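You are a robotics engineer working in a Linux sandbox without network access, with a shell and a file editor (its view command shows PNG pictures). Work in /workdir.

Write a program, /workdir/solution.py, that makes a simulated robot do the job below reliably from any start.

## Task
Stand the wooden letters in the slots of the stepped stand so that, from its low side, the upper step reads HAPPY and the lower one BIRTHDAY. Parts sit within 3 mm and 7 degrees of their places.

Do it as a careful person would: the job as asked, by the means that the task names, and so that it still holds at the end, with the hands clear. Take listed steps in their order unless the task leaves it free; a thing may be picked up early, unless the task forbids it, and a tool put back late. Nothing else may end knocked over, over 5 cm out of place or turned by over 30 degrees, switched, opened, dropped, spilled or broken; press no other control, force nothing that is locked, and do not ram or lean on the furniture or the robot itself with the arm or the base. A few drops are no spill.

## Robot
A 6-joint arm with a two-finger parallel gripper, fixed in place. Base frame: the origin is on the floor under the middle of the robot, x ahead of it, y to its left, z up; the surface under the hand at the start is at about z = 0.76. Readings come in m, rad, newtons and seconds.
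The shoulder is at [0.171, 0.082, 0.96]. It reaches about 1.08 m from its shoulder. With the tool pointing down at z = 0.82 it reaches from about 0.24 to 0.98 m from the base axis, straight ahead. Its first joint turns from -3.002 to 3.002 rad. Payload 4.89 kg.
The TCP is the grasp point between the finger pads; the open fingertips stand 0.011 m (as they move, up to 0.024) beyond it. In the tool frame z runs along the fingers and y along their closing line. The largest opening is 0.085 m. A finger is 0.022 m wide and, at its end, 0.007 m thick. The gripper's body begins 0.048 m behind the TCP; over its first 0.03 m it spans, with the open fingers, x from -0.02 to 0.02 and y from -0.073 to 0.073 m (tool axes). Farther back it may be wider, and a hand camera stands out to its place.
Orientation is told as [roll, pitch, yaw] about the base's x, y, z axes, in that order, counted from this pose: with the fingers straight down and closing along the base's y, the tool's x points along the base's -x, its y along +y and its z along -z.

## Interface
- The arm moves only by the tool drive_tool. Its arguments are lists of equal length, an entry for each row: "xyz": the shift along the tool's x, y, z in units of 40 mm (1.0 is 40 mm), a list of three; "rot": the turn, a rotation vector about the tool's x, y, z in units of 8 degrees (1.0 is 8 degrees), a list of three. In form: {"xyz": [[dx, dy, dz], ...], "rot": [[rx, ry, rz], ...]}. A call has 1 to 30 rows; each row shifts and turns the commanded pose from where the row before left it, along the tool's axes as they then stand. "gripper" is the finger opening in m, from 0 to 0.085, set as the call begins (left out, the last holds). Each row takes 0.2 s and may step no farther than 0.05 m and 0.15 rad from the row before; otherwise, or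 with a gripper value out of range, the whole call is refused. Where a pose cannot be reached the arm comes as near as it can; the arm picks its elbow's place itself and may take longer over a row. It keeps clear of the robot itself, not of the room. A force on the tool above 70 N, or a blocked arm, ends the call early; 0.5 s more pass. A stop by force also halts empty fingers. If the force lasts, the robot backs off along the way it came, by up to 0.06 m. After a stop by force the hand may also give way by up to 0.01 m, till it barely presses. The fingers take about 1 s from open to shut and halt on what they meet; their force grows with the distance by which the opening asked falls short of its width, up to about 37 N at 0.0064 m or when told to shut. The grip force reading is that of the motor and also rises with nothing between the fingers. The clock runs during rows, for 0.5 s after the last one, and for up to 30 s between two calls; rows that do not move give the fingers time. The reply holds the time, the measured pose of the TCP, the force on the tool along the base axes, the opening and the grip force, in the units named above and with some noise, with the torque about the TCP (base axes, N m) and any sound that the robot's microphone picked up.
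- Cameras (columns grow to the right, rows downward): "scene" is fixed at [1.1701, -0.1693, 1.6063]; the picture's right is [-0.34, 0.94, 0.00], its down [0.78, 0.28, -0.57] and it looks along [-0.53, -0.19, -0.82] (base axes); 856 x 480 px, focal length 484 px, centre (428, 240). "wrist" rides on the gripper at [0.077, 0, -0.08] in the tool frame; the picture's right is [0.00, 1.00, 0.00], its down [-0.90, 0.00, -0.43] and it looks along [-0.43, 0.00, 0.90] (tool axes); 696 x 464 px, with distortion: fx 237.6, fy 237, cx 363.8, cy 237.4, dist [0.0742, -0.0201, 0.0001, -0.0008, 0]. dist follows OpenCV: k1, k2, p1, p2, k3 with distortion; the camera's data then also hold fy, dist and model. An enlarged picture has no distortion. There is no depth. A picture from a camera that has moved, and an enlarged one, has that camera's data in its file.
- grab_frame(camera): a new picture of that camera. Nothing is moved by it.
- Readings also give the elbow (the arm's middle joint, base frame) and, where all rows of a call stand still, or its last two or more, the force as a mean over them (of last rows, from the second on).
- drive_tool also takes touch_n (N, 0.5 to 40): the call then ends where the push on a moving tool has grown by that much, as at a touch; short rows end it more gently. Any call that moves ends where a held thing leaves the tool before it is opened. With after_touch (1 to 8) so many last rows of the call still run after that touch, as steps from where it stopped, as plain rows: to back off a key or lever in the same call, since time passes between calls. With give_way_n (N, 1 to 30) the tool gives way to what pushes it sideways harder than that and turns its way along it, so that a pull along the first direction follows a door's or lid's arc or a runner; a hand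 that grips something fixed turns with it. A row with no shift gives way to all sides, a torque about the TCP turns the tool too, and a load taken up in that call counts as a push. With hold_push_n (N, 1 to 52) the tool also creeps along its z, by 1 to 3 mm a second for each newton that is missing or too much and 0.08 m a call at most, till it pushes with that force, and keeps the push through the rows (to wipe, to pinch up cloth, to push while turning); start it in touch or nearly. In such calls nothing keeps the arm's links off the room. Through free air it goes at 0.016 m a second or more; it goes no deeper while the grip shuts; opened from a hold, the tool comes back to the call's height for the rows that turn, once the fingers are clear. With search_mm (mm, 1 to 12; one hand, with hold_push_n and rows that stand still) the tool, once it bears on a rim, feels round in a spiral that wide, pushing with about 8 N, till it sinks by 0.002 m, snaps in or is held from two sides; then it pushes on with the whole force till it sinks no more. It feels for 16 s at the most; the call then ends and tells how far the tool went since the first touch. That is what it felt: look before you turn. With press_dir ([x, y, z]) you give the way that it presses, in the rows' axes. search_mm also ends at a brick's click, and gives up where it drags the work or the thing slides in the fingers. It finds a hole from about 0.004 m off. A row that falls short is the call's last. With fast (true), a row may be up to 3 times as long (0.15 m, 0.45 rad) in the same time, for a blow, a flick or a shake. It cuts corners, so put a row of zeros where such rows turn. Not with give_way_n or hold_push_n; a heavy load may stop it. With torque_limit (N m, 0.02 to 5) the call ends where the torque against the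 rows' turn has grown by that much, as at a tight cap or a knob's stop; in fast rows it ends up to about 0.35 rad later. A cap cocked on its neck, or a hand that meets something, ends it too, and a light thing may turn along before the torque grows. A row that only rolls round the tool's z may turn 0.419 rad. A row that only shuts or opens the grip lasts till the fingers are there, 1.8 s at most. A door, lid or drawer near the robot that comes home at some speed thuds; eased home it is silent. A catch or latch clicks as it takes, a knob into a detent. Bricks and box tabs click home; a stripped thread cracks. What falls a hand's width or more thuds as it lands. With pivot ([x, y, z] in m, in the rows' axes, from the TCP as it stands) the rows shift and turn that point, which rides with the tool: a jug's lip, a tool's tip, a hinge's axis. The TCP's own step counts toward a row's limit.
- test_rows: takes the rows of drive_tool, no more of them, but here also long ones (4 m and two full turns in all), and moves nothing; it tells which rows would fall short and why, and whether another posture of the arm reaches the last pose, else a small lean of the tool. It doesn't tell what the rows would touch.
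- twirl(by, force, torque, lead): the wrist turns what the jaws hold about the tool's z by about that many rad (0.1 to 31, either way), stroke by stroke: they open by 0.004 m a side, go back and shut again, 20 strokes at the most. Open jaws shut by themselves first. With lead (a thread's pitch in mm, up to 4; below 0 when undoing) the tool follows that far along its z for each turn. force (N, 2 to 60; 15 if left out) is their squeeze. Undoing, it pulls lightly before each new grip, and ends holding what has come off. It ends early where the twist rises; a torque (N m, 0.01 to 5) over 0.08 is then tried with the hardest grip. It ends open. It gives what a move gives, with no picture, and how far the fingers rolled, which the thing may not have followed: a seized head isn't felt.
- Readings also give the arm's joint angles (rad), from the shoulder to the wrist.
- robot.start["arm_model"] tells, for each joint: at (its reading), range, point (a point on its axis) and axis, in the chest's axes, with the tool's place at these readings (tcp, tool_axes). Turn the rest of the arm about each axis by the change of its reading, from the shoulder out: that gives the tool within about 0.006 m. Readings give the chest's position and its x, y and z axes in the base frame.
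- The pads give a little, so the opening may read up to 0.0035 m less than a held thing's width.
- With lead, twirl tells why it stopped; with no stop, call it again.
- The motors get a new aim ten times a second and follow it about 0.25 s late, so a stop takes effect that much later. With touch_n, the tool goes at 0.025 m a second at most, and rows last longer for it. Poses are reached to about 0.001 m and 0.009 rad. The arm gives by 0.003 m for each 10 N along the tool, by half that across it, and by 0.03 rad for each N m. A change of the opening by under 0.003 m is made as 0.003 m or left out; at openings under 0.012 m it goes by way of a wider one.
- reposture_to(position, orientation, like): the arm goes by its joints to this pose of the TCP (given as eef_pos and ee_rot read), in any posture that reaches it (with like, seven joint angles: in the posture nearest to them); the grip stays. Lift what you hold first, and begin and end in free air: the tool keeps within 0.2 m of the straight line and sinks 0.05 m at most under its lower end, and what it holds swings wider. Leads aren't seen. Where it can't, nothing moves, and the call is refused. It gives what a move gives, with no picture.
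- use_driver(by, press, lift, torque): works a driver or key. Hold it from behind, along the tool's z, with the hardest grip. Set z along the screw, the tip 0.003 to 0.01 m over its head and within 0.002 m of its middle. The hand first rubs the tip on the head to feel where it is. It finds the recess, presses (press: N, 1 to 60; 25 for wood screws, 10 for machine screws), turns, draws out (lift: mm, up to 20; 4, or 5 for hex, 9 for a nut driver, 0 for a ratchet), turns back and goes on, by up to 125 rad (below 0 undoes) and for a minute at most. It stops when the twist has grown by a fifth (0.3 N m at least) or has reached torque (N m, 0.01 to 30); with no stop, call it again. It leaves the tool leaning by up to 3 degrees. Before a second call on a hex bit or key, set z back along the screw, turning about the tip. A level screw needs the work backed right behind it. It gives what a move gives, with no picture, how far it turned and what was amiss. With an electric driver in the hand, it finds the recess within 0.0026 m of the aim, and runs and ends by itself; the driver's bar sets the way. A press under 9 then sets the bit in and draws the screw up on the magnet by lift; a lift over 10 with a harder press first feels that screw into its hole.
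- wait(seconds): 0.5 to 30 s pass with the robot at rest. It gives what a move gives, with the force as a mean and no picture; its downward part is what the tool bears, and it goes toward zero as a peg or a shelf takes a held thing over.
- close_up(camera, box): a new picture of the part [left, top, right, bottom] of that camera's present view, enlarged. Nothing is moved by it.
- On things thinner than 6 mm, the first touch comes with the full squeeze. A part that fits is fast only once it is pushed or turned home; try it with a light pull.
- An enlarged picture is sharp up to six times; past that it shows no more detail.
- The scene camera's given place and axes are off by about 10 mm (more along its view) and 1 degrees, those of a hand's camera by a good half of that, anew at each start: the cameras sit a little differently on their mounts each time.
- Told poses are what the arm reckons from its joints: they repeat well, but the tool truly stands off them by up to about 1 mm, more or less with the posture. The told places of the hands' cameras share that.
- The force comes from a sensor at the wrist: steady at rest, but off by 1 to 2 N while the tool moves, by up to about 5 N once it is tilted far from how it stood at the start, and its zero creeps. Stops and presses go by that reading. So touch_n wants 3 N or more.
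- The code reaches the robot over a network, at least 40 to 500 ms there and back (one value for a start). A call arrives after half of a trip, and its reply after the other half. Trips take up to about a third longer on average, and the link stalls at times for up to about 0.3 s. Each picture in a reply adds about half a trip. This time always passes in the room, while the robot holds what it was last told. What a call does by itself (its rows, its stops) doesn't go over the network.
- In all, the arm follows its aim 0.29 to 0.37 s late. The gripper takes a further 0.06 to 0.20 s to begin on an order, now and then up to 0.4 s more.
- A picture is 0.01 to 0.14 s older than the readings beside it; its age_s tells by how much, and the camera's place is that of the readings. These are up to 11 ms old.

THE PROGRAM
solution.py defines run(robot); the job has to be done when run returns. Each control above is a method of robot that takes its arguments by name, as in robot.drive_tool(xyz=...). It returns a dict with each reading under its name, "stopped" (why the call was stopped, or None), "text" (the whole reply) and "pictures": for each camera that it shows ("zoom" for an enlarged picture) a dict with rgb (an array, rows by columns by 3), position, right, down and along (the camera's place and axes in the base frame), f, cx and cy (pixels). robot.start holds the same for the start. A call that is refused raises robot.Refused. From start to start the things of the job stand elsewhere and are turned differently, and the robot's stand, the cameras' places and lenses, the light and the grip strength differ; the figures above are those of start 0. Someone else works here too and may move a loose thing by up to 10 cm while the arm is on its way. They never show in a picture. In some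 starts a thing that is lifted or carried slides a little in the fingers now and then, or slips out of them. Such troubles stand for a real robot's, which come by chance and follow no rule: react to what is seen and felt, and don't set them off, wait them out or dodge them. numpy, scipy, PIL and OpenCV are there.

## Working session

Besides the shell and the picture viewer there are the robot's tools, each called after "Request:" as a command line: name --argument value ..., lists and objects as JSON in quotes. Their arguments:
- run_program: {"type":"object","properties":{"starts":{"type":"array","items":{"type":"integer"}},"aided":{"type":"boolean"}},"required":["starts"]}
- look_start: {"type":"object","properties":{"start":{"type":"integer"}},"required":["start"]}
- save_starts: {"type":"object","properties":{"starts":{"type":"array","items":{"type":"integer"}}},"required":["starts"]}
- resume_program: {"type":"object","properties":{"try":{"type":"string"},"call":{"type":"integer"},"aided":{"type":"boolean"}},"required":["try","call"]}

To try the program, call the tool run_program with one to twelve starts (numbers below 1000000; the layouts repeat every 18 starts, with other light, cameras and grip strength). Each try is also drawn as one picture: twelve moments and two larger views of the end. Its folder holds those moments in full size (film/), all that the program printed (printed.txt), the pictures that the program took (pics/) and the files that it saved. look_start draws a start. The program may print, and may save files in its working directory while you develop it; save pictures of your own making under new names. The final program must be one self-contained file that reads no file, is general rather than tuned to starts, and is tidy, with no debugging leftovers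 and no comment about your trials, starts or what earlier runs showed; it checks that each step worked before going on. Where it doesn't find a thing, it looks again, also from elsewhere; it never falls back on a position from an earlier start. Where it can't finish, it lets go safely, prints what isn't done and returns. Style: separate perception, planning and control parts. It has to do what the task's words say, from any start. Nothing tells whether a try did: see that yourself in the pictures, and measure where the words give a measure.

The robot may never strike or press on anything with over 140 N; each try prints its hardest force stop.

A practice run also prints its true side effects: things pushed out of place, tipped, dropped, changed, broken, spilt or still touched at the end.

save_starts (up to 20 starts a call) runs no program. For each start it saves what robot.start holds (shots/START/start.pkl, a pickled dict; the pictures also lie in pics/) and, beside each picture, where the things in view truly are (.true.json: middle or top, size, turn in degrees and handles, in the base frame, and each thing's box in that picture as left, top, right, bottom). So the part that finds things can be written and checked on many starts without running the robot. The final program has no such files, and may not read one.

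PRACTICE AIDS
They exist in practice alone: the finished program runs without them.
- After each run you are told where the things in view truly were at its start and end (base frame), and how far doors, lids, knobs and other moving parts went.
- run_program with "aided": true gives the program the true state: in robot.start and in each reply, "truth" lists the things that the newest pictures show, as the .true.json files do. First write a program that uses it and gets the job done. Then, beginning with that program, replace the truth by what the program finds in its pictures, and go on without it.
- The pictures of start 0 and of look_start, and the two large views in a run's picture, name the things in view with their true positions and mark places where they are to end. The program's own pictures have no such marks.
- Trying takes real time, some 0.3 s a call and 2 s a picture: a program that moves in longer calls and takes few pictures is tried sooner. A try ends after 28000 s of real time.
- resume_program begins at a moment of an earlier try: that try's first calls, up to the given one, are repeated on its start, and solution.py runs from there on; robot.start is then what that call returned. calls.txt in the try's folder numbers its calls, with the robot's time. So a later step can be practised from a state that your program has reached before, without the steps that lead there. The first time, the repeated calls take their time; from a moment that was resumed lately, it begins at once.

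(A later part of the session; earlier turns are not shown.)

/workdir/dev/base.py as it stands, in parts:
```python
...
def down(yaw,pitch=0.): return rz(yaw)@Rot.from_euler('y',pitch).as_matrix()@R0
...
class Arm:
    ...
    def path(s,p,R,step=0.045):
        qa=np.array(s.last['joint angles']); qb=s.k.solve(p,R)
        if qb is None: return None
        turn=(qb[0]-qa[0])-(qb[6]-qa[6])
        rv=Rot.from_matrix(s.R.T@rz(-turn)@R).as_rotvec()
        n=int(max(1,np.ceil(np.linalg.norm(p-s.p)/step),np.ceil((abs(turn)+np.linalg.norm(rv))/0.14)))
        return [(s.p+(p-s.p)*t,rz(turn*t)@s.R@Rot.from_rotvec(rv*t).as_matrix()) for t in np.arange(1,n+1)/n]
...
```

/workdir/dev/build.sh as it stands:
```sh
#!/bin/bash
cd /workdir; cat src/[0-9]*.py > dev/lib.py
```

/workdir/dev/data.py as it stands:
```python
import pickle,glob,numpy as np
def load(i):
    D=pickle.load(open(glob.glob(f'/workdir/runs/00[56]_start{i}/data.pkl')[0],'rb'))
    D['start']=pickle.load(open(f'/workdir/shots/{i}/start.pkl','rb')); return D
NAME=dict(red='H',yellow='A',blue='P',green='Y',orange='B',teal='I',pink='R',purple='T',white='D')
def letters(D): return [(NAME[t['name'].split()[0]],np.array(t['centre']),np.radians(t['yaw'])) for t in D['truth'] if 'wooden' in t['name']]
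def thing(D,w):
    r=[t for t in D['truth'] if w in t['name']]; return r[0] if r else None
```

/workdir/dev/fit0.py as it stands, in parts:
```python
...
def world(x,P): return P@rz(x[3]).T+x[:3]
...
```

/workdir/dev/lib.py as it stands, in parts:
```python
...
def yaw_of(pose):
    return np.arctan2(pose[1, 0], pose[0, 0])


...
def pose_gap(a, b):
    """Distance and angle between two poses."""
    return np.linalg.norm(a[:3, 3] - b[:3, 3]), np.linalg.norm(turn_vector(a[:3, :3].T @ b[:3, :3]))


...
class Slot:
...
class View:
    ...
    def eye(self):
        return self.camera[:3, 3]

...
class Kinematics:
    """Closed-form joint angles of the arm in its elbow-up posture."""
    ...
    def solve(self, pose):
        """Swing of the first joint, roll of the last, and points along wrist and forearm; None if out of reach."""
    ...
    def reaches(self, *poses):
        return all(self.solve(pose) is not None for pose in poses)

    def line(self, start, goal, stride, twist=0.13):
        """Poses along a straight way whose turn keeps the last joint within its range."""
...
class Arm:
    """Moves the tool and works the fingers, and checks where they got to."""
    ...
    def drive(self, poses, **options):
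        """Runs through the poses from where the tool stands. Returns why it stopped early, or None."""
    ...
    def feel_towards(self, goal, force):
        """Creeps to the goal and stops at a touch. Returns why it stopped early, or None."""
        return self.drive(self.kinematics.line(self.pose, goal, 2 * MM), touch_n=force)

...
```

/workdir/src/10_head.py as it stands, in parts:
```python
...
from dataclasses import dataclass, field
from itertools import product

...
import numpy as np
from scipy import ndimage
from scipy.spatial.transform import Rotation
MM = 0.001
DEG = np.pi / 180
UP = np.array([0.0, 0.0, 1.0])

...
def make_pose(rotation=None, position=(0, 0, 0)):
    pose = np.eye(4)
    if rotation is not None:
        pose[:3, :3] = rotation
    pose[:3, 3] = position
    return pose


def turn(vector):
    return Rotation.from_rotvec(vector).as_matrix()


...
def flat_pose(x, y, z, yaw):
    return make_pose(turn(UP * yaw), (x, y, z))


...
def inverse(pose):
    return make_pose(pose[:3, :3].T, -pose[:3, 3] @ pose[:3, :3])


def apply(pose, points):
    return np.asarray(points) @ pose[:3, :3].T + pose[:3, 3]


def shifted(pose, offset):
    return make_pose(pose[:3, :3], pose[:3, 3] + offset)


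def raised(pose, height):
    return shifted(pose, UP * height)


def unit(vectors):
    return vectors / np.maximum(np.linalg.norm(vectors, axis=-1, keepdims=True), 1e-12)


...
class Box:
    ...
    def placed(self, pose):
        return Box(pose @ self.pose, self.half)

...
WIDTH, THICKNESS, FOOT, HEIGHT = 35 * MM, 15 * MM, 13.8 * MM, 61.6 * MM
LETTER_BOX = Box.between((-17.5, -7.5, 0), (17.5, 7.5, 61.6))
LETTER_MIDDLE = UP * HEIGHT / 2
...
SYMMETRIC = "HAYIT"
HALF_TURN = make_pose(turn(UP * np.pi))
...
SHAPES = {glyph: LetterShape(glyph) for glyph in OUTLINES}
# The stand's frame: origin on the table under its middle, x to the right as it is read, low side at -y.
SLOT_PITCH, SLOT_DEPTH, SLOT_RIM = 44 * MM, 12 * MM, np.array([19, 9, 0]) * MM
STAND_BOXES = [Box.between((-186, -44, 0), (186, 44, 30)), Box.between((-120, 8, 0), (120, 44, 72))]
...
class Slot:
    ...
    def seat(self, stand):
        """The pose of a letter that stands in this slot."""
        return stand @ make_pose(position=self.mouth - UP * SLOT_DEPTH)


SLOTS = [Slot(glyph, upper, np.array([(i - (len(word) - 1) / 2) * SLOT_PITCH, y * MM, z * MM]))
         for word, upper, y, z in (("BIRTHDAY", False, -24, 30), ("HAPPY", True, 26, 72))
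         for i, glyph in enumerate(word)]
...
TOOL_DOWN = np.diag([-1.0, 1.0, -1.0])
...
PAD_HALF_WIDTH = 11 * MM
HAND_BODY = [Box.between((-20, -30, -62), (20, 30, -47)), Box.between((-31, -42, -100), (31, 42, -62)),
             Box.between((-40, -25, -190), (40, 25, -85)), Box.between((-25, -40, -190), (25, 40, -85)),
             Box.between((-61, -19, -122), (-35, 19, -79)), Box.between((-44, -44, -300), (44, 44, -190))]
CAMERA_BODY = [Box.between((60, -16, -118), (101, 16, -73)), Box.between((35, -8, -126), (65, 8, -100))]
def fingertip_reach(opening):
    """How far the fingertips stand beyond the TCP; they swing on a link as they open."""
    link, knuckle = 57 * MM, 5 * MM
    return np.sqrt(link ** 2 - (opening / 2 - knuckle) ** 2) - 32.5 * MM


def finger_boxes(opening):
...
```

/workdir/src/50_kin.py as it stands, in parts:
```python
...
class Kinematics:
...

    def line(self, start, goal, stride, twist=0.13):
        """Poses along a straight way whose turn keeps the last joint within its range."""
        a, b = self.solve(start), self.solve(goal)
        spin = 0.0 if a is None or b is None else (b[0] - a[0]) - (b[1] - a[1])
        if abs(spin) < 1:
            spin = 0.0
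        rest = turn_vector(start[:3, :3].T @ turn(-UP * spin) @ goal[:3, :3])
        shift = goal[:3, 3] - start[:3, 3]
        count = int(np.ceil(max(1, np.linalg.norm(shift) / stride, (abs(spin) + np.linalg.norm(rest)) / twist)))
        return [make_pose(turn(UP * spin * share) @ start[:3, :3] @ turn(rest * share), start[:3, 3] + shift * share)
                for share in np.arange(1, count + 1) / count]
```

Request:
run_program --starts '[0]' --aided true

```text
start 0: the program ran to its end; ended at 253 s after 173 calls; force stops 0; side effects: none; picture: runs/008_start0/film.png
truly, at the start (base frame, m): stepped letter stand middle [0.717, -0.424, 0.796], turned -134.0 degrees; red wooden letter middle [0.379, -0.603, 0.791], turned 168.0 degrees; yellow wooden letter middle [0.74, -0.227, 0.791], turned -51.0 degrees; blue wooden letter middle [0.464, -0.575, 0.791], turned 44.0 degrees; blue wooden letter middle [0.513, -0.407, 0.791], turned -26.0 degrees; green wooden letter middle [0.977, -0.204, 0.791], turned 40.0 degrees; orange wooden letter middle [0.504, -0.524, 0.791], turned -147.0 degrees; teal wooden letter middle [0.826, -0.208, 0.791], turned -152.0 degrees; pink wooden letter middle [0.686, -0.247, 0.791], turned 23.0 degrees; purple wooden letter middle [0.575, -0.44, 0.791], turned -74.0 degrees; red wooden letter middle [0.841, -0.134, 0.791], turned -114.0 degrees; white wooden letter middle [0.459, -0.639, 0.791], turned -93.0 degrees; yellow wooden letter middle [0.683, -0.334, 0.791], turned -70.0 degrees; green wooden letter middle [0.618, -0.289, 0.791], turned 128.0 degrees
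truly, at the end (base frame, m): stepped letter stand middle [0.716, -0.423, 0.796], turned -134.0 degrees; yellow wooden letter middle [0.74, -0.227, 0.791], turned -51.0 degrees; blue wooden letter middle [0.464, -0.575, 0.791], turned 44.0 degrees; blue wooden letter middle [0.513, -0.407, 0.791], turned -26.0 degrees; green wooden letter middle [0.977, -0.204, 0.791], turned 40.0 degrees; teal wooden letter middle [0.826, -0.208, 0.791], turned -152.0 degrees; pink wooden letter middle [0.686, -0.247, 0.791], turned 23.0 degrees; purple wooden letter middle [0.715, -0.391, 0.808], turned -134.0 degrees; red wooden letter middle [0.841, -0.134, 0.791], turned -114.0 degrees; white wooden letter middle [0.459, -0.639, 0.791], turned -93.0 degrees; yellow wooden letter middle [0.683, -0.334, 0.791], turned -70.0 degrees; green wooden letter middle [0.618, -0.289, 0.791], turned 128.0 degrees; side plate middle [0.919, -0.509, 0.789], turned -70.0 degrees; side plate middle [0.92, -0.509, 0.782], turned -43.0 degrees; side plate middle [0.919, -0.509, 0.776], turned -24.0 degrees; side plate middle [0.919, -0.509, 0.77], turned -68.0 degrees
  0.4  1. ] [-2.8 -0.2  1.2] 3 None 0.808 0 [-0.  0.]
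t12 -1 0 [-0.   0.1 -8.9] [2.5 1.2 1.6] 2 stopped in row 9: th 0.818 0 [-0.  0.]
t12 2 0 [-1.3  0.7  1.2] [-0.4 -0.4  1.2] 3 None 0.808 0 [-0.  0.]
t12 -2 0 [  1.6  -0.1 -10.8] [0.1 0.4 0.6] 2 stopped in row 8: th 0.82 0 [-0.  0.]
t12 0 1 [-0.1  0.9 -9. ] [-0.2 -1.1  0.8] 3 stopped in row 9: th 0.818 0 [-0.  0.]
t12 0 -1 [-0.2 -0.4  0.8] [1.  2.2 2.3] 3 None 0.808 0 [-0.  0.]
t12 0 0 [ 0.1 -0.7  0. ] [0.3 0.1 0.8] 3 None 0.809 0 [-0.  -1.4]
give 1 0 [-0.9 -0.2  1.1] [-0.4 -0.2  3.1] 4 None 0.808 0 [-0.  -1.4]
give -1 0 [ 0.3 -0.2 -9. ] [-0.2 -0.8  1.9] 4 stopped in row 15: t 0.818 0 [-0.  -1.4]
give 2 0 [-1.2 -0.1 -8.7] [-0.4 -0.2  0.7] 3 stopped in row 14: t 0.818 0 [-0.  -1.4]
give -2 0 [ 0.6 -0.  -9.2] [-0.  -0.1  0.6] 3 stopped in row 14: t 0.818 0 [-0.  -1.4]
give 0 1 [ 0.1  0.4 -9.3] [ 0.5 -0.4  1.8] 3 stopped in row 13: t 0.818 0 [-0.  -1.4]
give 0 -1 [-0.2 -0.7 -8.1] [-0.1 -0.1 -0.7] 3 stopped in row 14: t 0.817 0 [-0.  -1.4]
give 0 0 [-0.2 -0.2 -8.6] [0.3 0.1 1.1] 4 stopped in row 16: t 0.818 0 [-0.  -1.4]
search 1 0 [-0.9 -0.4  1.1] [-0.4 -0.3  0.7] 6 stopped in row 3: it sank and bears again, or is held from two sides; the commanded pose is now the measured one 0.808 0 [-0.  -1.4]
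search -1 0 [-0.1 -0.6  1.5] [-0.8  0.4  1.6] 6 stopped in row 3: it sank and bears again, or is held from two sides; the commanded pose is now the measured one 0.808 0 [-0.  -1.4]
search 2 0 [-1.1 -0.3  1.4] [ 0.5 -0.5  0.8] 10 stopped in row 3: it sank and bears again, or is held from two sides; the commanded pose is now the measured one 0.808 0 [ 0.7 -0.7]
search -2 0 [-0.1 -0.7  1.6] [-0.7  0.   1.8] 6 stopped in row 3: it sank and bears again, or is held from two sides; the commanded pose is now the measured one 0.808 0 [ 0.7 -0.7]
search 0 1 [-0.4 -0.1  1.5] [ 0.1 -0.6  1. ] 6 stopped in row 3: it sank and bears again, or is held from two sides; the commanded pose is now the measured one 0.808 0 [ 0.7 -0.7]
search 0 -1 [-0.3 -0.3  1.4] [0.1 0.5 1. ] 11 stopped in row 3: it sank and bears again, or is held from two sides; the commanded pose is now the measured one 0.808 1 [ 0.7 -0.7]
search 0 0 [-0.5 -0.1  1.7] [0.4 0.1 0.9] 5 stopped in row 3: it sank and bears again, or is held from two sides; the commanded pose is now the measured one 0.808 0 [-0.  -1.4]
[{'name': 'purple wooden letter', 'centre': [0.715, -0.391, 0.808], 'size': [0.035, 0.015, 0.062], 'yaw': -134.0, 'tilt': 0, 'foot_top_z': [0.777, 0.838]}]
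```

```bash
cd /workdir && sed -i 's/SLOT_PITCH, SLOT_DEPTH, SLOT_RIM = 44 \* MM, 12 \* MM/SLOT_PITCH, SLOT_DEPTH, SLOT_RIM = 44 * MM, 13 * MM/; s/^from scipy import ndimage/from scipy import ndimage\nfrom scipy.spatial import cKDTree/; s/^from itertools import product/from functools import lru_cache\nfrom itertools import product/; s/^UP = np.array(\[0.0, 0.0, 1.0\])/UP = np.array([0.0, 0.0, 1.0])\nTABLE_Z = 0.76/' src/10_head.py
cat > src/15_world.py <<'E'


@dataclass(eq=False)
class Letter:
    glyph: str
    pose: np.ndarray
    slot: Slot = None
    setbacks: int = 0

    @property
    def shape(self):
        return SHAPES[self.glyph]

    @property
    def box(self):
        return LETTER_BOX.placed(self.pose)

    @property
    def middle(self):
        return apply(self.pose, LETTER_MIDDLE)

    @property
    def upright(self):
        return self.pose[2, 2] > np.cos(6 * DEG)


@dataclass
class World:
    """What is known of the table: the stand's pose, the letters, other things as points, and the table's outline."""
    stand: np.ndarray
    letters: list = field(default_factory=list)
    clutter: cKDTree = None
    outline: np.ndarray = None

    def stand_boxes(self):
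        return [box.placed(self.stand) for box in STAND_BOXES]

    def boxes(self, without=None):
        return self.stand_boxes() + [letter.box for letter in self.letters if letter is not without]

    def loose(self):
        return [letter for letter in self.letters if letter.slot is None]

    def open_slots(self):
        return [slot for slot in SLOTS if all(letter.slot is not slot for letter in self.letters)]

    def move_stand(self, pose):
        for letter in self.letters:
            if letter.slot is not None:
                letter.pose = pose @ inverse(self.stand) @ letter.pose
        self.stand = pose
E
cat > src/55_plan.py <<'E'


@dataclass(eq=False)
class Grasp:
    """The tool's pose in a letter's frame, and the width between the pads there."""
    tool: np.ndarray
    span: float
    cost: float

    @property
    def by_faces(self):
        return self.span == THICKNESS


# Heights (mm) at which a letter can be taken by its narrow sides, and its width there.
SIDE_HOLDS = {"H": [(48, 35)], "A": [(7, 35)], "P": [(46, 35)], "Y": [(58, 34.6), (7, 35)], "B": [(30, 35), (48.5, 33)],
              "I": [(57, 24.8)], "R": [(46, 35)], "T": [(57, 35)], "D": [(42, 35)]}


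@lru_cache
def grasps_of(glyph):
    """All ways to hold a letter: by its faces or its sides, leaning about the closing line, either way round."""
    grasps = []

    def add(closing, along, tip, span, cost):
        for y in (closing, -closing):
            axes = np.column_stack([np.cross(y, along), y, along])
            grasps.append(Grasp(make_pose(axes, tip - along * fingertip_reach(span)), span, cost))

    x, y = np.eye(3)[:2]
    for lean in np.array([0, 10, -10, 20, -20, 30, -30, 40, -40, 50, -50, 60, -60]) * DEG:
        along = x * np.sin(lean) - UP * np.cos(lean)
        add(y, along, UP * 46 * MM + along * 14 * MM, THICKNESS, abs(lean))
        add(y, along, UP * 48 * MM + along * 5 * MM, THICKNESS, abs(lean) + 1)
    for (height, span), lean in product(np.array(SIDE_HOLDS[glyph]) * MM, np.arange(-135, 136, 15) * DEG):
        along = y * np.sin(lean) - UP * np.cos(lean)
        if abs(lean) < 50 * DEG and height > FOOT:
            add(x, along, UP * height + along * 9 * MM, span, 1 + abs(lean))
        if abs(lean) > 20 * DEG or glyph == "A":
            # The leading corner of the pads stays just short of the face that a lying letter rests on.
            corner = y * np.sign(lean) * (THICKNESS / 2 - 2.5 * MM) + UP * height
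            across = np.cross(x, along)
            tip = corner - across * np.sign(round(across[1] * lean, 6)) * PAD_HALF_WIDTH
            tip[2] = max(tip[2], 3 * MM + PAD_HALF_WIDTH * abs(np.sin(lean))) if along[2] < 0 else tip[2]
            add(x, along, tip, span, 1.5 + abs(abs(lean) - 45 * DEG) + (height < FOOT))
    return grasps


def stacked(boxes):
    poses = np.array([box.pose for box in boxes])
    return poses[:, :3, 3], poses[:, :3, :3].transpose(0, 2, 1), np.array([box.half for box in boxes])


def box_gap(first, second):
    """The least gap between two stacks of boxes, by separating axes; below zero where they overlap."""
    (centre_a, axes_a, half_a), (centre_b, axes_b, half_b) = first, second
    reach = np.linalg.norm(half_a, axis=1)[:, None] + np.linalg.norm(half_b, axis=1)
    a, b = np.nonzero(np.linalg.norm(centre_a[:, None] - centre_b, axis=2) < reach + 0.04)
    if not len(a):
        return 0.04
    crossed = np.cross(axes_a[a, :, None], axes_b[b, None]).reshape(-1, 9, 3)
    axes = np.concatenate([axes_a[a], axes_b[b], unit(crossed + 1e-9)], 1)
    gaps = abs(axes @ (centre_b[b] - centre_a[a])[..., None])
    for own_axes, half in ((axes_a[a], half_a[a]), (axes_b[b], half_b[b])):
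        gaps -= abs(axes @ own_axes.transpose(0, 2, 1)) @ half[..., None]
    return gaps.max(1).min()


class Solid:
    """Boxes that ride with the tool."""

    def __init__(self, boxes):
        self.centres, self.axes, self.halves = stacked(boxes)
        self.skin = np.vstack([box.skin(16 * MM) for box in boxes])

    def at(self, pose):
        return apply(pose, self.centres), self.axes @ pose[:3, :3].T, self.halves


@lru_cache
def hand_solid(opening):
    return Solid(finger_boxes(opening) + HAND_BODY + CAMERA_BODY)


@dataclass
class Move:
    """One transfer of a letter: to a slot, or, with no slot, to a free place on the table."""
    letter: Letter
    grasp: Grasp
    opening: float
    target: np.ndarray
    slot: Slot
    cost: float


class Planner:
    """Chooses which letter goes where, how it is held, and the ways there."""
    HOVER = 65 * MM
    RELEASE = 8 * MM
    LINK_RADIUS = 0.065
    LEVELS = TABLE_Z + np.array([0.11, 0.14, 0.17, 0.2, 0.24, 0.29, 0.35])

    def __init__(self, world, kinematics):
        self.world, self.kinematics = world, kinematics

    def gap(self, poses, solid, without=None):
        """The least room that a solid and the arm have at these tool poses; -1 if one is out of reach."""
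        postures = [self.kinematics.solve(pose) for pose in poses]
        if any(posture is None for posture in postures):
            return -1.0
        boxes, least = stacked(self.world.boxes(without)), 0.03
        for pose, (_, _, links) in zip(poses, postures):
            skin = apply(pose, solid.skin)
            least = min(least, box_gap(solid.at(pose), boxes), skin[:, 2].min() - TABLE_Z + 3 * MM,
                        self.world.clutter.query(skin, distance_upper_bound=0.04)[0].min() - 4 * MM,
                        self.world.clutter.query(links, distance_upper_bound=0.1)[0].min() - self.LINK_RADIUS,
                        links[:, 2].min() - TABLE_Z - 0.1 - self.LINK_RADIUS / 2)
            if least < 0:
                break
        return least

    def room_at(self, tool, opening, letter):
        """The room that the hand has as it comes straight down to a pose."""
        if tool[2, 2] > -np.cos(62 * DEG):
            return -1.0
        return self.gap([raised(tool, h) for h in (0, 15 * MM, self.HOVER + 10 * MM)], hand_solid(opening), letter)

    @staticmethod
    def tightness(room):
        return np.inf if room < 1.5 * MM else 6 * MM / room

    def picks(self, letter, pose, grasps):
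        """The grasps that can take a letter at this pose: cost, grasp and the opening to come down with."""
        found = []
        for grasp in grasps:
            tool = pose @ grasp.tool
            for play, price in ((16 * MM, 0), (9 * MM, 1)):
                cost = self.tightness(self.room_at(tool, grasp.span + play, letter))
                if cost < np.inf:
                    found.append((cost + price + grasp.cost + 2 * (1 + tool[2, 2]), grasp, grasp.span + play))
                if cost < 1:
                    break
        return sorted(found, key=lambda pick: pick[0])

    def best_placing(self, letter, picks, targets):
        """The cheapest move that joins one of the picks to one of the (slot, pose) targets."""
        best = None
        for cost, grasp, opening in picks:
            if best is not None and cost > best.cost:
                break
            for slot, target in targets:
                total = cost + self.tightness(self.room_at(target @ grasp.tool, grasp.span + self.RELEASE, letter))
                if total < np.inf:
                    rolls = [self.kinematics.solve(pose @ grasp.tool) for pose in (letter.pose, target)]
                    total += 0.1 * abs(rolls[0][1] - rolls[1][1]) if rolls[0] else 0
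                if total < (best.cost if best else np.inf):
                    best = Move(letter, grasp, opening, target, slot, total)
        return best

    def into_slot(self, letter, pose, slots):
        turns = [np.eye(4), HALF_TURN] if letter.glyph in SYMMETRIC else [np.eye(4)]
        targets = [(slot, slot.seat(self.world.stand) @ way) for slot in slots if slot.glyph == letter.glyph
                   for way in turns]
        grasps = [grasp for grasp in grasps_of(letter.glyph) if grasp.by_faces]
        return self.best_placing(letter, self.picks(letter, pose, grasps), targets)

    def free_places(self, letter):
        """Open spots on the table within easy reach, the best first."""
        ticks = np.arange(-0.9, 0.9, 0.025)
        spots = np.stack(np.meshgrid(ticks, ticks), -1).reshape(-1, 2)
        spots = spots[abs(np.linalg.norm(spots, axis=1) - 0.66) < 0.2] + self.kinematics.base[:2]
        to_edge = np.array([cv2.pointPolygonTest(self.world.outline, tuple(spot), True) for spot in spots])
        spots, to_edge = spots[to_edge > 0.05], to_edge[to_edge > 0.05]
        low = np.column_stack([spots, np.full(len(spots), TABLE_Z + 0.02)])
        things = cKDTree(np.vstack([box.skin(15 * MM) for box in self.world.boxes(letter)]))
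        room = np.minimum(things.query(low)[0], self.world.clutter.query(low)[0] - 0.02)
        way = np.linalg.norm(low - letter.middle, axis=1) + np.linalg.norm(low - self.world.stand[:3, 3], axis=1)
        order = np.argsort(0.1 * way - np.minimum(room, 0.1) - 0.5 * np.minimum(to_edge, 0.1))
        chosen = []
        for spot in spots[order[room[order] > 0.04]]:
            if all(np.linalg.norm(spot - other) > 0.045 for other in chosen):
                chosen.append(spot)
        return chosen[:12]

    def onto_table(self, letter, picks):
        """A move that stands a letter where it can be taken again by its faces, or else lays it flat."""
        flat = [make_pose(turn((side * np.pi / 2, 0, 0)), (0, side * HEIGHT / 2, THICKNESS / 2)) for side in (-1, 1)]
        places = self.free_places(letter)
        upright_holds = [grasp for grasp in grasps_of(letter.glyph) if grasp.by_faces and grasp.cost == 0]
        for spot in places:
            targets = [flat_pose(*spot, TABLE_Z, yaw) for yaw in np.arange(0, 360, 30) * DEG]
            targets = [(None, pose) for pose in targets if self.picks(letter, pose, upright_holds)]
            move = self.best_placing(letter, picks, targets)
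            if move:
                return move
        for spot in places if not letter.upright else []:
            targets = [(None, flat_pose(*spot, TABLE_Z, yaw) @ lying) for yaw in np.arange(0, 360, 45) * DEG
                       for lying in flat]
            move = self.best_placing(letter, picks, targets)
            if move:
                return move
        return None

    def next_move(self):
        """Fills the lower step first. A letter that cannot go straight in, or blocks one, is set down elsewhere."""
        loose = sorted(self.world.loose(), key=lambda letter: letter.setbacks)
        for upper in (False, True):
            slots = [slot for slot in self.world.open_slots() if slot.upper == upper]
            wanted = [letter for letter in loose if any(slot.glyph == letter.glyph for slot in slots)]
            moves = [move for letter in wanted if (move := self.into_slot(letter, letter.pose, slots))]
            if moves:
                return min(moves, key=lambda move: move.cost + 2 * move.letter.setbacks)
            blockers = [other for other in loose if other not in wanted
                        and any(np.linalg.norm(other.middle - letter.middle) < 0.13 for letter in wanted)]
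            for letter in wanted + blockers:
                picks = self.picks(letter, letter.pose, grasps_of(letter.glyph))
                move = self.onto_table(letter, picks) if picks else None
                if move:
                    return move
        return None

    def way_up(self, pose, level):
        """Stations from a pose up to a level, drawing in towards the base where the arm is too short."""
        climb = [raised(pose, h) for h in np.linspace(0, max(0.0, level - pose[2, 3]), 12)]
        reached = [station for station in climb if self.kinematics.reaches(station)] or [pose]
        if len(reached) == len(climb):
            return [climb[-1]]
        inward = unit((self.kinematics.base - pose[:3, 3]) * (1, 1, 0))
        return [reached[-1], shifted(climb[-1], inward * 0.12)]

    def route(self, start, goal, opening, held=None, grip=None):
        """The lowest clear way between two tool poses: straight up, across, and straight down.
        A held letter comes with its pose in the tool frame."""
        solids = [hand_solid(round(opening, 3))] + ([Solid([LETTER_BOX.placed(grip)])] if held else [])
        best, most = None, 2 * MM
        for level in self.LEVELS:
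            stations = self.way_up(start, level) + self.way_up(goal, level)[::-1]
            poses = stations[:1] + [pose for a, b in zip(stations, stations[1:])
                                    for pose in self.kinematics.line(a, b, 0.02)]
            room = min(self.gap(poses, solid, held) for solid in solids)
            if room > most:
                best, most = stations + [goal], room
            if room > 14 * MM:
                break
        return best
E
cat > dev/stub.py <<'E'
def truth_clutter(things):
    pts=[]
    for t in things:
        if 'wooden' in t['name'] or 'stand' in t['name'].split() and 'letter' in t['name']: continue
        c=np.array(t['centre']); s=np.array(t['size']); top=c[2]+s[2]/2
        g=np.stack(np.meshgrid(*[np.arange(-s[k]/2,s[k]/2+1e-6,0.006) for k in (0,1)],np.arange(TABLE_Z,top+0.003,0.006)),-1).reshape(-1,3)
        if abs(s[0]-s[1])<0.02: g=g[np.hypot(g[:,0],g[:,1])<s[0]/2]
        pts.append(apply(flat_pose(c[0],c[1],0,t.get('yaw',0)*DEG),g))
    return cKDTree(np.vstack(pts))
NAME=dict(red='H',yellow='A',blue='P',green='Y',orange='B',teal='I',pink='R',purple='T',white='D')
def truth_world(things):
    st=[t for t in things if 'letter stand' in t['name']][0]
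    w=World(flat_pose(*st['centre'][:2],TABLE_Z,st['yaw']*DEG))
    w.letters=[Letter(NAME[t['name'].split()[0]],flat_pose(*t['centre'][:2],TABLE_Z,t['yaw']*DEG)) for t in things if 'wooden letter' in t['name']]
    w.clutter=truth_clutter(things)
    P=np.vstack([l.middle for l in w.letters]+[apply(w.stand,[[x,y,0] for x in(-.4,.4) for y in (-.1,.3)])])
    w.outline=cv2.convexHull(np.float32(P[:,:2]))
    return w
E
cat > dev/t_plan.py <<'E'
from ds import *
exec(open('/workdir/dev/stub.py').read())
for i in map(int,sys.argv[1:]) if sys.argv[1:] else range(18):
    D=load(i); w=truth_world(D['truth']); K=Kinematics(D['start']); P=Planner(w,K); t=time.time(); log=[]; cur=make_pose(TOOL_DOWN,D['start']['eef_pos'])
    for n in range(20):
        m=P.next_move()
        if m is None: break
        a,b=m.letter.pose@m.grasp.tool,m.target@m.grasp.tool
        r0=P.route(cur,raised(a,P.HOVER),m.opening); r1=P.route(a,raised(b,P.HOVER),m.grasp.span,m.letter,inverse(m.grasp.tool))
        log.append(f"{m.letter.glyph}{'' if m.slot else '*'}{'' if m.grasp.by_faces else 'w'}{np.degrees(np.arccos(min(1,-a[2,2]))):.0f}/{m.cost:.1f}"+('' if r0 else '!r0')+(f"@{max(s[2,3] for s in r1)-.76:.2f}"[:1]+f"{(max(s[2,3] for s in r1)-.76)*100:.0f}" if r1 else '!r1'))
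        m.letter.pose=m.target; m.letter.slot=m.slot; cur=raised(b,P.HOVER)
    print(i,len(w.letters),'left',len(w.open_slots()),round(time.time()-t),' '.join(log))
E
cd dev; ./build.sh; python3 t_plan.py
```

```text
0 13 left 0 18 B0/0.6@14 Y0/1.0@14 H0/1.0@14 A0/1.2@17 I0/1.2@17 D0/1.3@17 T0/1.4@17 R0/1.4@17 H0/0.5@18 P0/0.7@18 A10/1.1@20 P0/1.4@20 Y20/1.8@20
1 13 left 0 20 B0/0.6@14 Y0/0.6@17 A0/1.0@17 H0/1.0@17 R0/1.2@14 I0/1.2@17 D0/1.4@17 T0/1.4@17 Y0/0.6@18 A0/0.6@18 H10/1.0@20 P10/1.1@20 P0/1.3@20
2 13 left 0 20 Y0/0.7@14 H0/1.1@14 B0/1.1@17 T0/1.1@17 A0/1.1@17 D0/1.4@17 I0/1.5@17 R0/1.3@17 P0/0.6@18 H0/0.7@20 P10/1.2@20 A30/2.6@20 Y*w30/2.2!r0@14 Y10/1.0@20
3 13 left 0 24 Y0/0.6@14 B0/0.8@17 H0/1.1@17 I0/1.2@17 D0/1.3@17 R0/1.5@17 T0/1.9@17 A10/2.0@17 P0/0.7@18 H10/1.1@18 P10/1.1@20 A30/2.6@20 Y40/4.3!r1
4 13 left 0 30 B0/1.1@14 Y0/1.1@17 H0/1.1@17 T0/1.1@17 I0/1.3@17 A10/1.3@17 R0/1.4@17 D0/1.1@17 H0/0.6@18 P0/0.7@18 P10/1.0@20 A0/1.7@20 Y0/2.5@24
5 13 left 0 33 B0/0.6@14 Y0/0.7@14 H0/1.0@14 A0/1.1@17 I0/1.2@17 D0/1.3@17 R0/1.3@20 T0/1.7@17 A0/0.5@18 Y0/0.6@18 H0/1.0@20 P10/1.2@20 P0/1.8@20
6 13 left 0 32 B0/0.7@14 Y0/0.9@14 T0/1.0@14 I0/1.2@17 H0/1.3@17 A0/1.2@17 R0/1.4@17 D0/1.5@17 P0/0.6@18 H10/1.0@18 P10/1.5@29 Y10/2.0@24 A30/2.6@20
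7 13 left 0 29 B0/0.8@14 Y0/0.9@14 H0/1.1@14 A0/1.2@17 R0/1.2@14 T0/1.2@17 I0/1.3@17 D0/1.3@17 A0/0.6@18 P0/0.7@18 Y20/1.4@20 P0/1.6@20 H20/1.9@20
8 13 left 0 32 B0/0.6@14 Y0/1.0@14 D0/1.1@17 I0/1.1@17 H0/1.2@17 A0/1.3@17 R0/1.7@17 T20/2.6@17 P0/0.7@18 H0/0.7@18 P10/1.1@20 A10/2.0@24 Y*w30/2.4@14 Y10/1.0@20
9 13 left 0 22 Y0/0.8@14 B0/0.9@14 H0/1.1@17 A0/1.2@17 I0/1.3@17 T0/1.3@17 D0/2.1@17 R0/2.4@17 P0/0.5@18 H0/0.7@20 P10/0.9@20 Y10/1.1@20 A10/2.0@24
10 13 left 0 21 Y0/0.8@14 A0/1.0@17 T0/1.2@17 R0/1.2@17 D0/1.3@17 B0/0.8@17 I0/1.4@17 H0/1.9@17 P0/0.7@18 Y0/0.7@18 A10/1.0@20 P20/3.0@20 H*w15/1.7@13 H10/0.9@20
11 13 left 0 22 Y0/0.7@14 B0/0.8@14 A0/1.0@17 I0/1.3@17 H10/1.3@17 R0/1.7@17 D0/1.7@17 T40/5.4@20 A0/0.5@18 P0/0.6@18 H10/1.0@20 P0/1.4@20 Y*w30/2.2@14 Y10/1.0@20
12 13 left 0 12 B0/0.6@17 Y0/1.0@14 H0/1.1@14 A0/1.3@17 D0/1.5@17 T0/1.5@17 R0/1.6@17 I30/2.6@17 P0/0.6@18 H0/0.9@18 P10/1.1@20 Y10/1.4@20 A20/2.3@20
13 13 left 0 12 Y0/0.8@14 B0/0.9@17 H0/1.2@14 I0/1.2@17 D0/1.6@17 T10/1.8@17 A20/2.2@17 R20/2.9@17 P0/0.5@18 P10/0.9@20 A20/1.4@20 Y10/1.7@20 H30/2.6@20
14 13 left 0 9 B0/0.6@14 H0/1.1@14 A0/1.1@17 T0/1.4@17 R0/1.2@17 Y20/1.4@17 D0/1.4@17 I10/2.1@17 P0/0.6@18 H0/0.8@20 P10/1.0@20 Y10/1.1@20 A40/3.0@20
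15 13 left 0 10 Y0/0.7@14 B10/0.9@14 T0/1.1@17 D0/1.1@17 R0/1.2@17 H0/1.2@17 I0/1.3@17 A0/1.2@17 P0/0.5@18 H0/0.6@18 Y20/1.1@18 P0/1.4@20 A40/4.0@20
16 13 left 0 13 I0/1.0@17 H0/1.0@17 A10/1.3@17 R0/1.2@17 D0/1.5@17 T0/1.6@17 B0/1.6@20 Y20/2.4@17 H0/0.7@18 P0/0.7@20 P10/1.2@20 Y40/4.3!r0!r1 A*w30/4.6!r0@11 A0/1.1@20
17 13 left 0 13 Y0/0.8@14 B0/0.9@14 A0/1.1@17 H0/1.1@17 R0/1.1@14 D0/1.2@17 T0/1.3@17 I0/1.7@17 A0/0.6@18 Y0/0.7@18 H10/1.0@20 P10/1.1@20 P0/1.4@20
```

```bash
cd /workdir/dev && cat > /tmp/dbg.py <<'E'
import sys; sys.path.insert(0,'/workdir/dev')
from ds import *
exec(open('/workdir/dev/stub.py').read())
def why(P,start,goal,opening,held=None,grip=None):
    for level in P.LEVELS[1::2]:
        st=P.way_up(start,level)+P.way_up(goal,level)[::-1]
        print(round(level-.76,2),[''.join('X' if not P.kinematics.reaches(p) else ('c' if P.gap([p],hand_solid(round(opening,3)),held)<0.002 else '.') for p in P.kinematics.line(a,b,0.02)) for a,b in zip(st,st[1:])])
    print(np.round(P.kinematics.solve(start)[:2],2),np.round(P.kinematics.solve(goal)[:2],2))
for i in (2,3,16):
    D=load(i); w=truth_world(D['truth']); K=Kinematics(D['start']); P=Planner(w,K); cur=make_pose(TOOL_DOWN,D['start']['eef_pos'])
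    for n in range(20):
        m=P.next_move()
        if m is None: break
        a,b=m.letter.pose@m.grasp.tool,m.target@m.grasp.tool
        if not P.route(cur,raised(a,P.HOVER),m.opening): print(i,'r0'); why(P,cur,raised(a,P.HOVER),m.opening)
        if not P.route(a,raised(b,P.HOVER),m.grasp.span,m.letter,inverse(m.grasp.tool)): print(i,'r1'); why(P,a,raised(b,P.HOVER),m.grasp.span,m.letter)
        m.letter.pose=m.target; m.letter.slot=m.slot; cur=raised(b,P.HOVER)
E
python3 /tmp/dbg.py
```

```text
2 r0
0.14 ['..................XXXXXXXXXXXXX.......']
0.2 ['.................XXXXXXXXXXXXXXXX.....']
0.29 ['..............XXXXXXXXXXXXXXXXXXXXXX..']
[-0.73 -1.49] [-0.47  2.61]
3 r1
0.14 ['......XXXXXXXXXXXXXXXXXXXX....']
0.2 ['.......', '...........XXXXXXXXXXXXXXX....']
0.29 ['.........', '.........XXXXXXXXXXXXXXXXXX...']
[-0.25  2.82] [-0.53 -1.28]
16 r0
0.14 ['...............XXXXXXX............']
0.2 ['.............XXXXXXXXXXX..........']
0.29 ['.........XXXXXXXXXXXXXXXXXX.......']
[-0.55  1.79] [-0.29 -1.75]
16 r1
0.14 ['.......XXXXXXXXXXXXXXXXX.......']
0.2 ['......XXXXXXXXXXXXXXXXXX.......']
0.29 ['.....XXXXXXXXXXXXXXXXXXXXX.....']
[-0.29 -1.75] [-0.59  1.8 ]
16 r0
0.14 ['.......XXXXXXXXXXXXX.....']
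0.2 ['......XXXXXXXXXXXXXXX....']
0.29 ['......XXXXXXXXX..........', '.......']
[-0.59  1.8 ] [-0.15  0.25]
```

```bash
cd /workdir && python3 - <<'E'
s=open('src/50_kin.py').read()
a=s.index("    def line(")
s=s[:a]+'''    def line(self, start, goal, stride, twist=0.13):
        """Poses along a straight way. The tool leans over by the shortest arc and rolls within its joint's range."""
        from_z, to_z = start[:3, 2], goal[:3, 2]
        lean = unit(np.cross(from_z, to_z)) * np.arccos(np.clip(from_z @ to_z, -1, 1))
        roll = yaw_of((turn(lean) @ start[:3, :3]).T @ goal[:3, :3])
        a, b = self.solve(start), self.solve(goal)
        if a is not None and b is not None:
            by_joints = (b[1] - a[1]) - (b[0] - a[0])
            roll += 2 * np.pi * round((by_joints - roll) / (2 * np.pi))
        shift = goal[:3, 3] - start[:3, 3]
        count = int(np.ceil(max(1, np.linalg.norm(shift) / stride, np.hypot(roll, np.linalg.norm(lean)) / twist)))
        return [make_pose(turn(lean * share) @ start[:3, :3] @ turn(UP * roll * share), start[:3, 3] + shift * share)
                for share in np.arange(1, count + 1) / count]
'''
open('src/50_kin.py','w').write(s)
s=open('src/55_plan.py').read()
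a=s.index("    def way_up(")
s=s[:a]+'''    def way_up(self, pose, level, draw_in):
        """Stations from a pose up to a level. Where the arm is too short, or if asked, they draw in towards it."""
        climb = [raised(pose, h) for h in np.linspace(0, max(0.0, level - pose[2, 3]), 12)]
        reached = [station for station in climb if self.kinematics.reaches(station)] or [pose]
        outward = (pose[:3, 3] - self.kinematics.base) * (1, 1, 0)
        if np.linalg.norm(outward) < 0.75 or (len(reached) == len(climb) and not draw_in):
            return [climb[-1]]
        return [reached[-1], shifted(climb[-1], unit(outward) * 0.7 - outward)]

    def route(self, start, goal, opening, held=None, grip=None):
        """The lowest clear way between two tool poses: straight up, across, and straight down; None if there is none.
        A held letter comes with its pose in the tool frame."""
        solids = [hand_solid(round(opening, 3))] + ([Solid([LETTER_BOX.placed(grip)])] if held else [])
        best, most = None, 2 * MM
        for draw_in, level in product((False, True), self.LEVELS):
            stations = self.way_up(start, level, draw_in) + self.way_up(goal, level, draw_in)[::-1]
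            poses = stations[:1] + [pose for a, b in zip(stations, stations[1:])
                                    for pose in self.kinematics.line(a, b, 0.02)]
            room = min(self.gap(poses, solid, held) for solid in solids)
            if room > most + MM:
                best, most = stations + [goal], room
            if room > 14 * MM:
                break
        return best
'''
open('src/55_plan.py','w').write(s)
E
cd dev; ./build.sh; (python3 t_plan.py 2 3 4 6 8 > /tmp/o1 &  python3 t_plan.py 11 13 14 15 16 > /tmp/o2; wait; cat /tmp/o1 /tmp/o2)
```

```text
2 13 left 0 12 Y0/0.7@14 H0/1.1@14 B0/1.1@17 T0/1.1@17 A0/1.1@17 D0/1.4@17 I0/1.5@17 R0/1.3@17 P0/0.6@18 H0/0.7@20 P10/1.2@20 A30/2.6@20 Y*w30/2.2@14 Y10/1.0@20
3 13 left 0 13 Y0/0.6@14 B0/0.8@17 H0/1.1@17 I0/1.2@17 D0/1.3@17 R0/1.5@17 T0/1.9@17 A10/2.0@17 P0/0.7@18 H10/1.1@18 P10/1.1@20 A30/2.6@20 Y40/4.3@20
4 13 left 0 15 B0/1.1@14 Y0/1.1@17 H0/1.1@17 T0/1.1@17 I0/1.3@17 A10/1.3@17 R0/1.4@17 D0/1.1@17 H0/0.6@18 P0/0.7@18 P10/1.0@20 A0/1.7@20 Y0/2.5@24
6 13 left 0 15 B0/0.7@14 Y0/0.9@14 T0/1.0@14 I0/1.2@17 H0/1.3@17 A0/1.2@17 R0/1.4@17 D0/1.5@17 P0/0.6@18 H10/1.0@18 P10/1.5@29 Y10/2.0@24 A30/2.6@20
8 13 left 0 11 B0/0.6@14 Y0/1.0@14 D0/1.1@17 I0/1.1@17 H0/1.2@17 A0/1.3@17 R0/1.7@17 T20/2.6@17 P0/0.7@18 H0/0.7@18 P10/1.1@20 A10/2.0@24 Y*w30/2.4@14 Y10/1.0@20
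11 13 left 0 16 Y0/0.7@14 B0/0.8@14 A0/1.0@17 I0/1.3@17 H10/1.3@17 R0/1.7@17 D0/1.7@17 T40/5.4@20 A0/0.5@18 P0/0.6@18 H10/1.0@20 P0/1.4@20 Y*w30/2.2@14 Y10/1.0@20
13 13 left 0 12 Y0/0.8@14 B0/0.9@17 H0/1.2@14 I0/1.2@17 D0/1.6@17 T10/1.8@17 A20/2.2@17 R20/2.9@20 P0/0.5@18 P10/0.9@20 A20/1.4@20 Y10/1.7@20 H30/2.6@20
14 13 left 0 10 B0/0.6@14 H0/1.1@14 A0/1.1@17 T0/1.4@17 R0/1.2@17 Y20/1.4@17 D0/1.4@17 I10/2.1@17 P0/0.6@18 H0/0.8@20 P10/1.0@20 Y10/1.1@20 A40/3.0@20
15 13 left 0 10 Y0/0.7@14 B10/0.9@14 T0/1.1@17 D0/1.1@17 R0/1.2@17 H0/1.2@17 I0/1.3@17 A0/1.2@17 P0/0.5@18 H0/0.6@18 Y20/1.1@18 P0/1.4@20 A40/4.0@20
16 13 left 0 14 I0/1.0@17 H0/1.0@17 A10/1.3@17 R0/1.2@17 D0/1.5@17 T0/1.6@17 B0/1.6@20 Y20/2.4@17 H0/0.7@18 P0/0.7@20 P10/1.2@20 Y40/4.3@20 A*w30/4.6@11 A0/1.1@20
```

```bash
cd /workdir && python3 - <<'E'
import sys; sys.path.insert(0,'dev')
from data import *
T=[[{k:t[k] for k in ('name','centre','size','yaw')} for t in load(i)['truth']] for i in range(18)]
open('dev/layouts.py','w').write('LAYOUTS='+repr(T)+'\n')
E
cat > dev/exp3.py <<'E'
import pickle
def run(robot):
    arm=Arm(robot); st=lambda T:[t for t in T if 'letter stand' in t['name']][0]
    T=min(LAYOUTS,key=lambda T:np.linalg.norm(np.subtract(st(T)['centre'],st(robot.start['truth'])['centre'])))
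    w=truth_world(T); P=Planner(w,arm.kinematics); log=open('log.txt','w'); out=[]
    def say(*a): print(round(arm.reading['clock']),*a,file=log,flush=True)
    def look(tag,held=None,grip=None):
        r=robot.close_up(camera='wrist',box=[0,0,696,464]); changed=False
        for t in r['truth']:
            if 'letter stand' in t['name']:
                S=flat_pose(*t['centre'][:2],TABLE_Z,t['yaw']*DEG); d,a=pose_gap(S,w.stand)
                if d>0.003 or a>0.02: say(tag,'STAND moved',round(d*1000),round(a/DEG)); changed=True
                w.move_stand(S)
            elif 'wooden letter' in t['name']:
                g=NAME[t['name'].split()[0]]
                if held: held.pose=arm.pose@grip
                l=min([l for l in w.letters if l.glyph==g],key=lambda l:np.linalg.norm(l.middle-t['centre'])); d=np.array(t['centre'])-l.middle
                if l is held:
                    d=d@arm.pose[:3,:3]
                    if np.linalg.norm(d)>0.002 or t['tilt']>1: say(tag,'HELD',g,np.round(d*1000,1),'tilt',t['tilt'],arm.opening,t['centre']); out.append((tag,r['pictures']['zoom'],arm.pose,t))
                    grip[:3,3]+=d*(abs(d)>0.0015)
                elif np.linalg.norm(d)>0.003 or t['tilt']>3:
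                    if l.setbacks<9: say(tag,'MOVED',g,np.round(d*1000),'dyaw',round(t['yaw']-yaw_of(l.pose)/DEG),'tilt',t['tilt'],t['centre'],'slot' if l.slot else ''); changed=True
                    l.pose=flat_pose(*t['centre'][:2],t['centre'][2]-HEIGHT/2,t['yaw']*DEG); l.slot=None
                    if t['tilt']>3: l.setbacks=9; l.slot=Slot('?',False,np.zeros(3))
        return changed
    for n in range(22):
        m=P.next_move()
        if m is None: break
        l=m.letter; a,b=l.pose@m.grasp.tool,m.target@m.grasp.tool; grip=inverse(m.grasp.tool)
        try:
            arm.grip(m.opening); arm.move(*P.route(arm.pose,raised(a,P.HOVER),m.opening),within=0.002)
            if look(f'{n} hover {l.glyph}'): continue
            stop=arm.feel_towards(a,8)
            if look(f'{n} down {l.glyph}') or stop: say(stop); arm.move(raised(a,P.HOVER)); continue
            arm.grip(0)
            if abs(arm.opening-m.grasp.span)>0.003: say('width',arm.opening,m.grasp.span)
            grip=inverse(arm.pose)@l.pose; grip[1,3]=inverse(m.grasp.tool)[1,3]
            arm.move(*P.route(arm.pose,raised(b,P.HOVER),m.grasp.span,l,grip),stride=0.03); look(f'{n} carried',l,grip)
            target=(m.slot.seat(w.stand)@inverse(m.slot.seat(w.stand))@m.target); b=target@inverse(grip)
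            arm.move(raised(b,0.018),within=0.0005,stride=0.02); look(f'{n} low',l,grip); b=target@inverse(grip)
            arm.feel_towards(raised(b,-0.002),4)
            if m.slot and arm.pose[2,3]>b[2,3]+0.004:
                arm.drive([arm.pose]*3,hold_push_n=8,search_mm=4,press_dir=(-UP@arm.pose[:3,:3]).tolist())
                if arm.pose[2,3]>b[2,3]+0.004: say(n,'not seated',l.glyph,round((arm.pose[2,3]-b[2,3])*1000,1),arm.reading['stopped'])
            arm.grip(m.grasp.span+P.RELEASE); l.pose=m.target; l.slot=m.slot
            arm.move(raised(arm.pose,P.HOVER),stride=0.015); look(f'{n} after {l.glyph}')
        except Setback as e:
            say(n,l.glyph,e,np.round(arm.pose[:3,3],3),arm.opening,[x for x in arm.reading['text'].split('\n') if 'sound' in x or 'hear' in x]); robot.wait(seconds=1); arm.grip(0.03); look(f'{n} setback'); arm.move(raised(arm.pose,0.03))
    say('open slots',len(w.open_slots())); pickle.dump(out,open('data.pkl','wb'))
E
cat dev/lib.py dev/stub.py dev/layouts.py dev/exp3.py > solution.py
```

```text
(no output)
```

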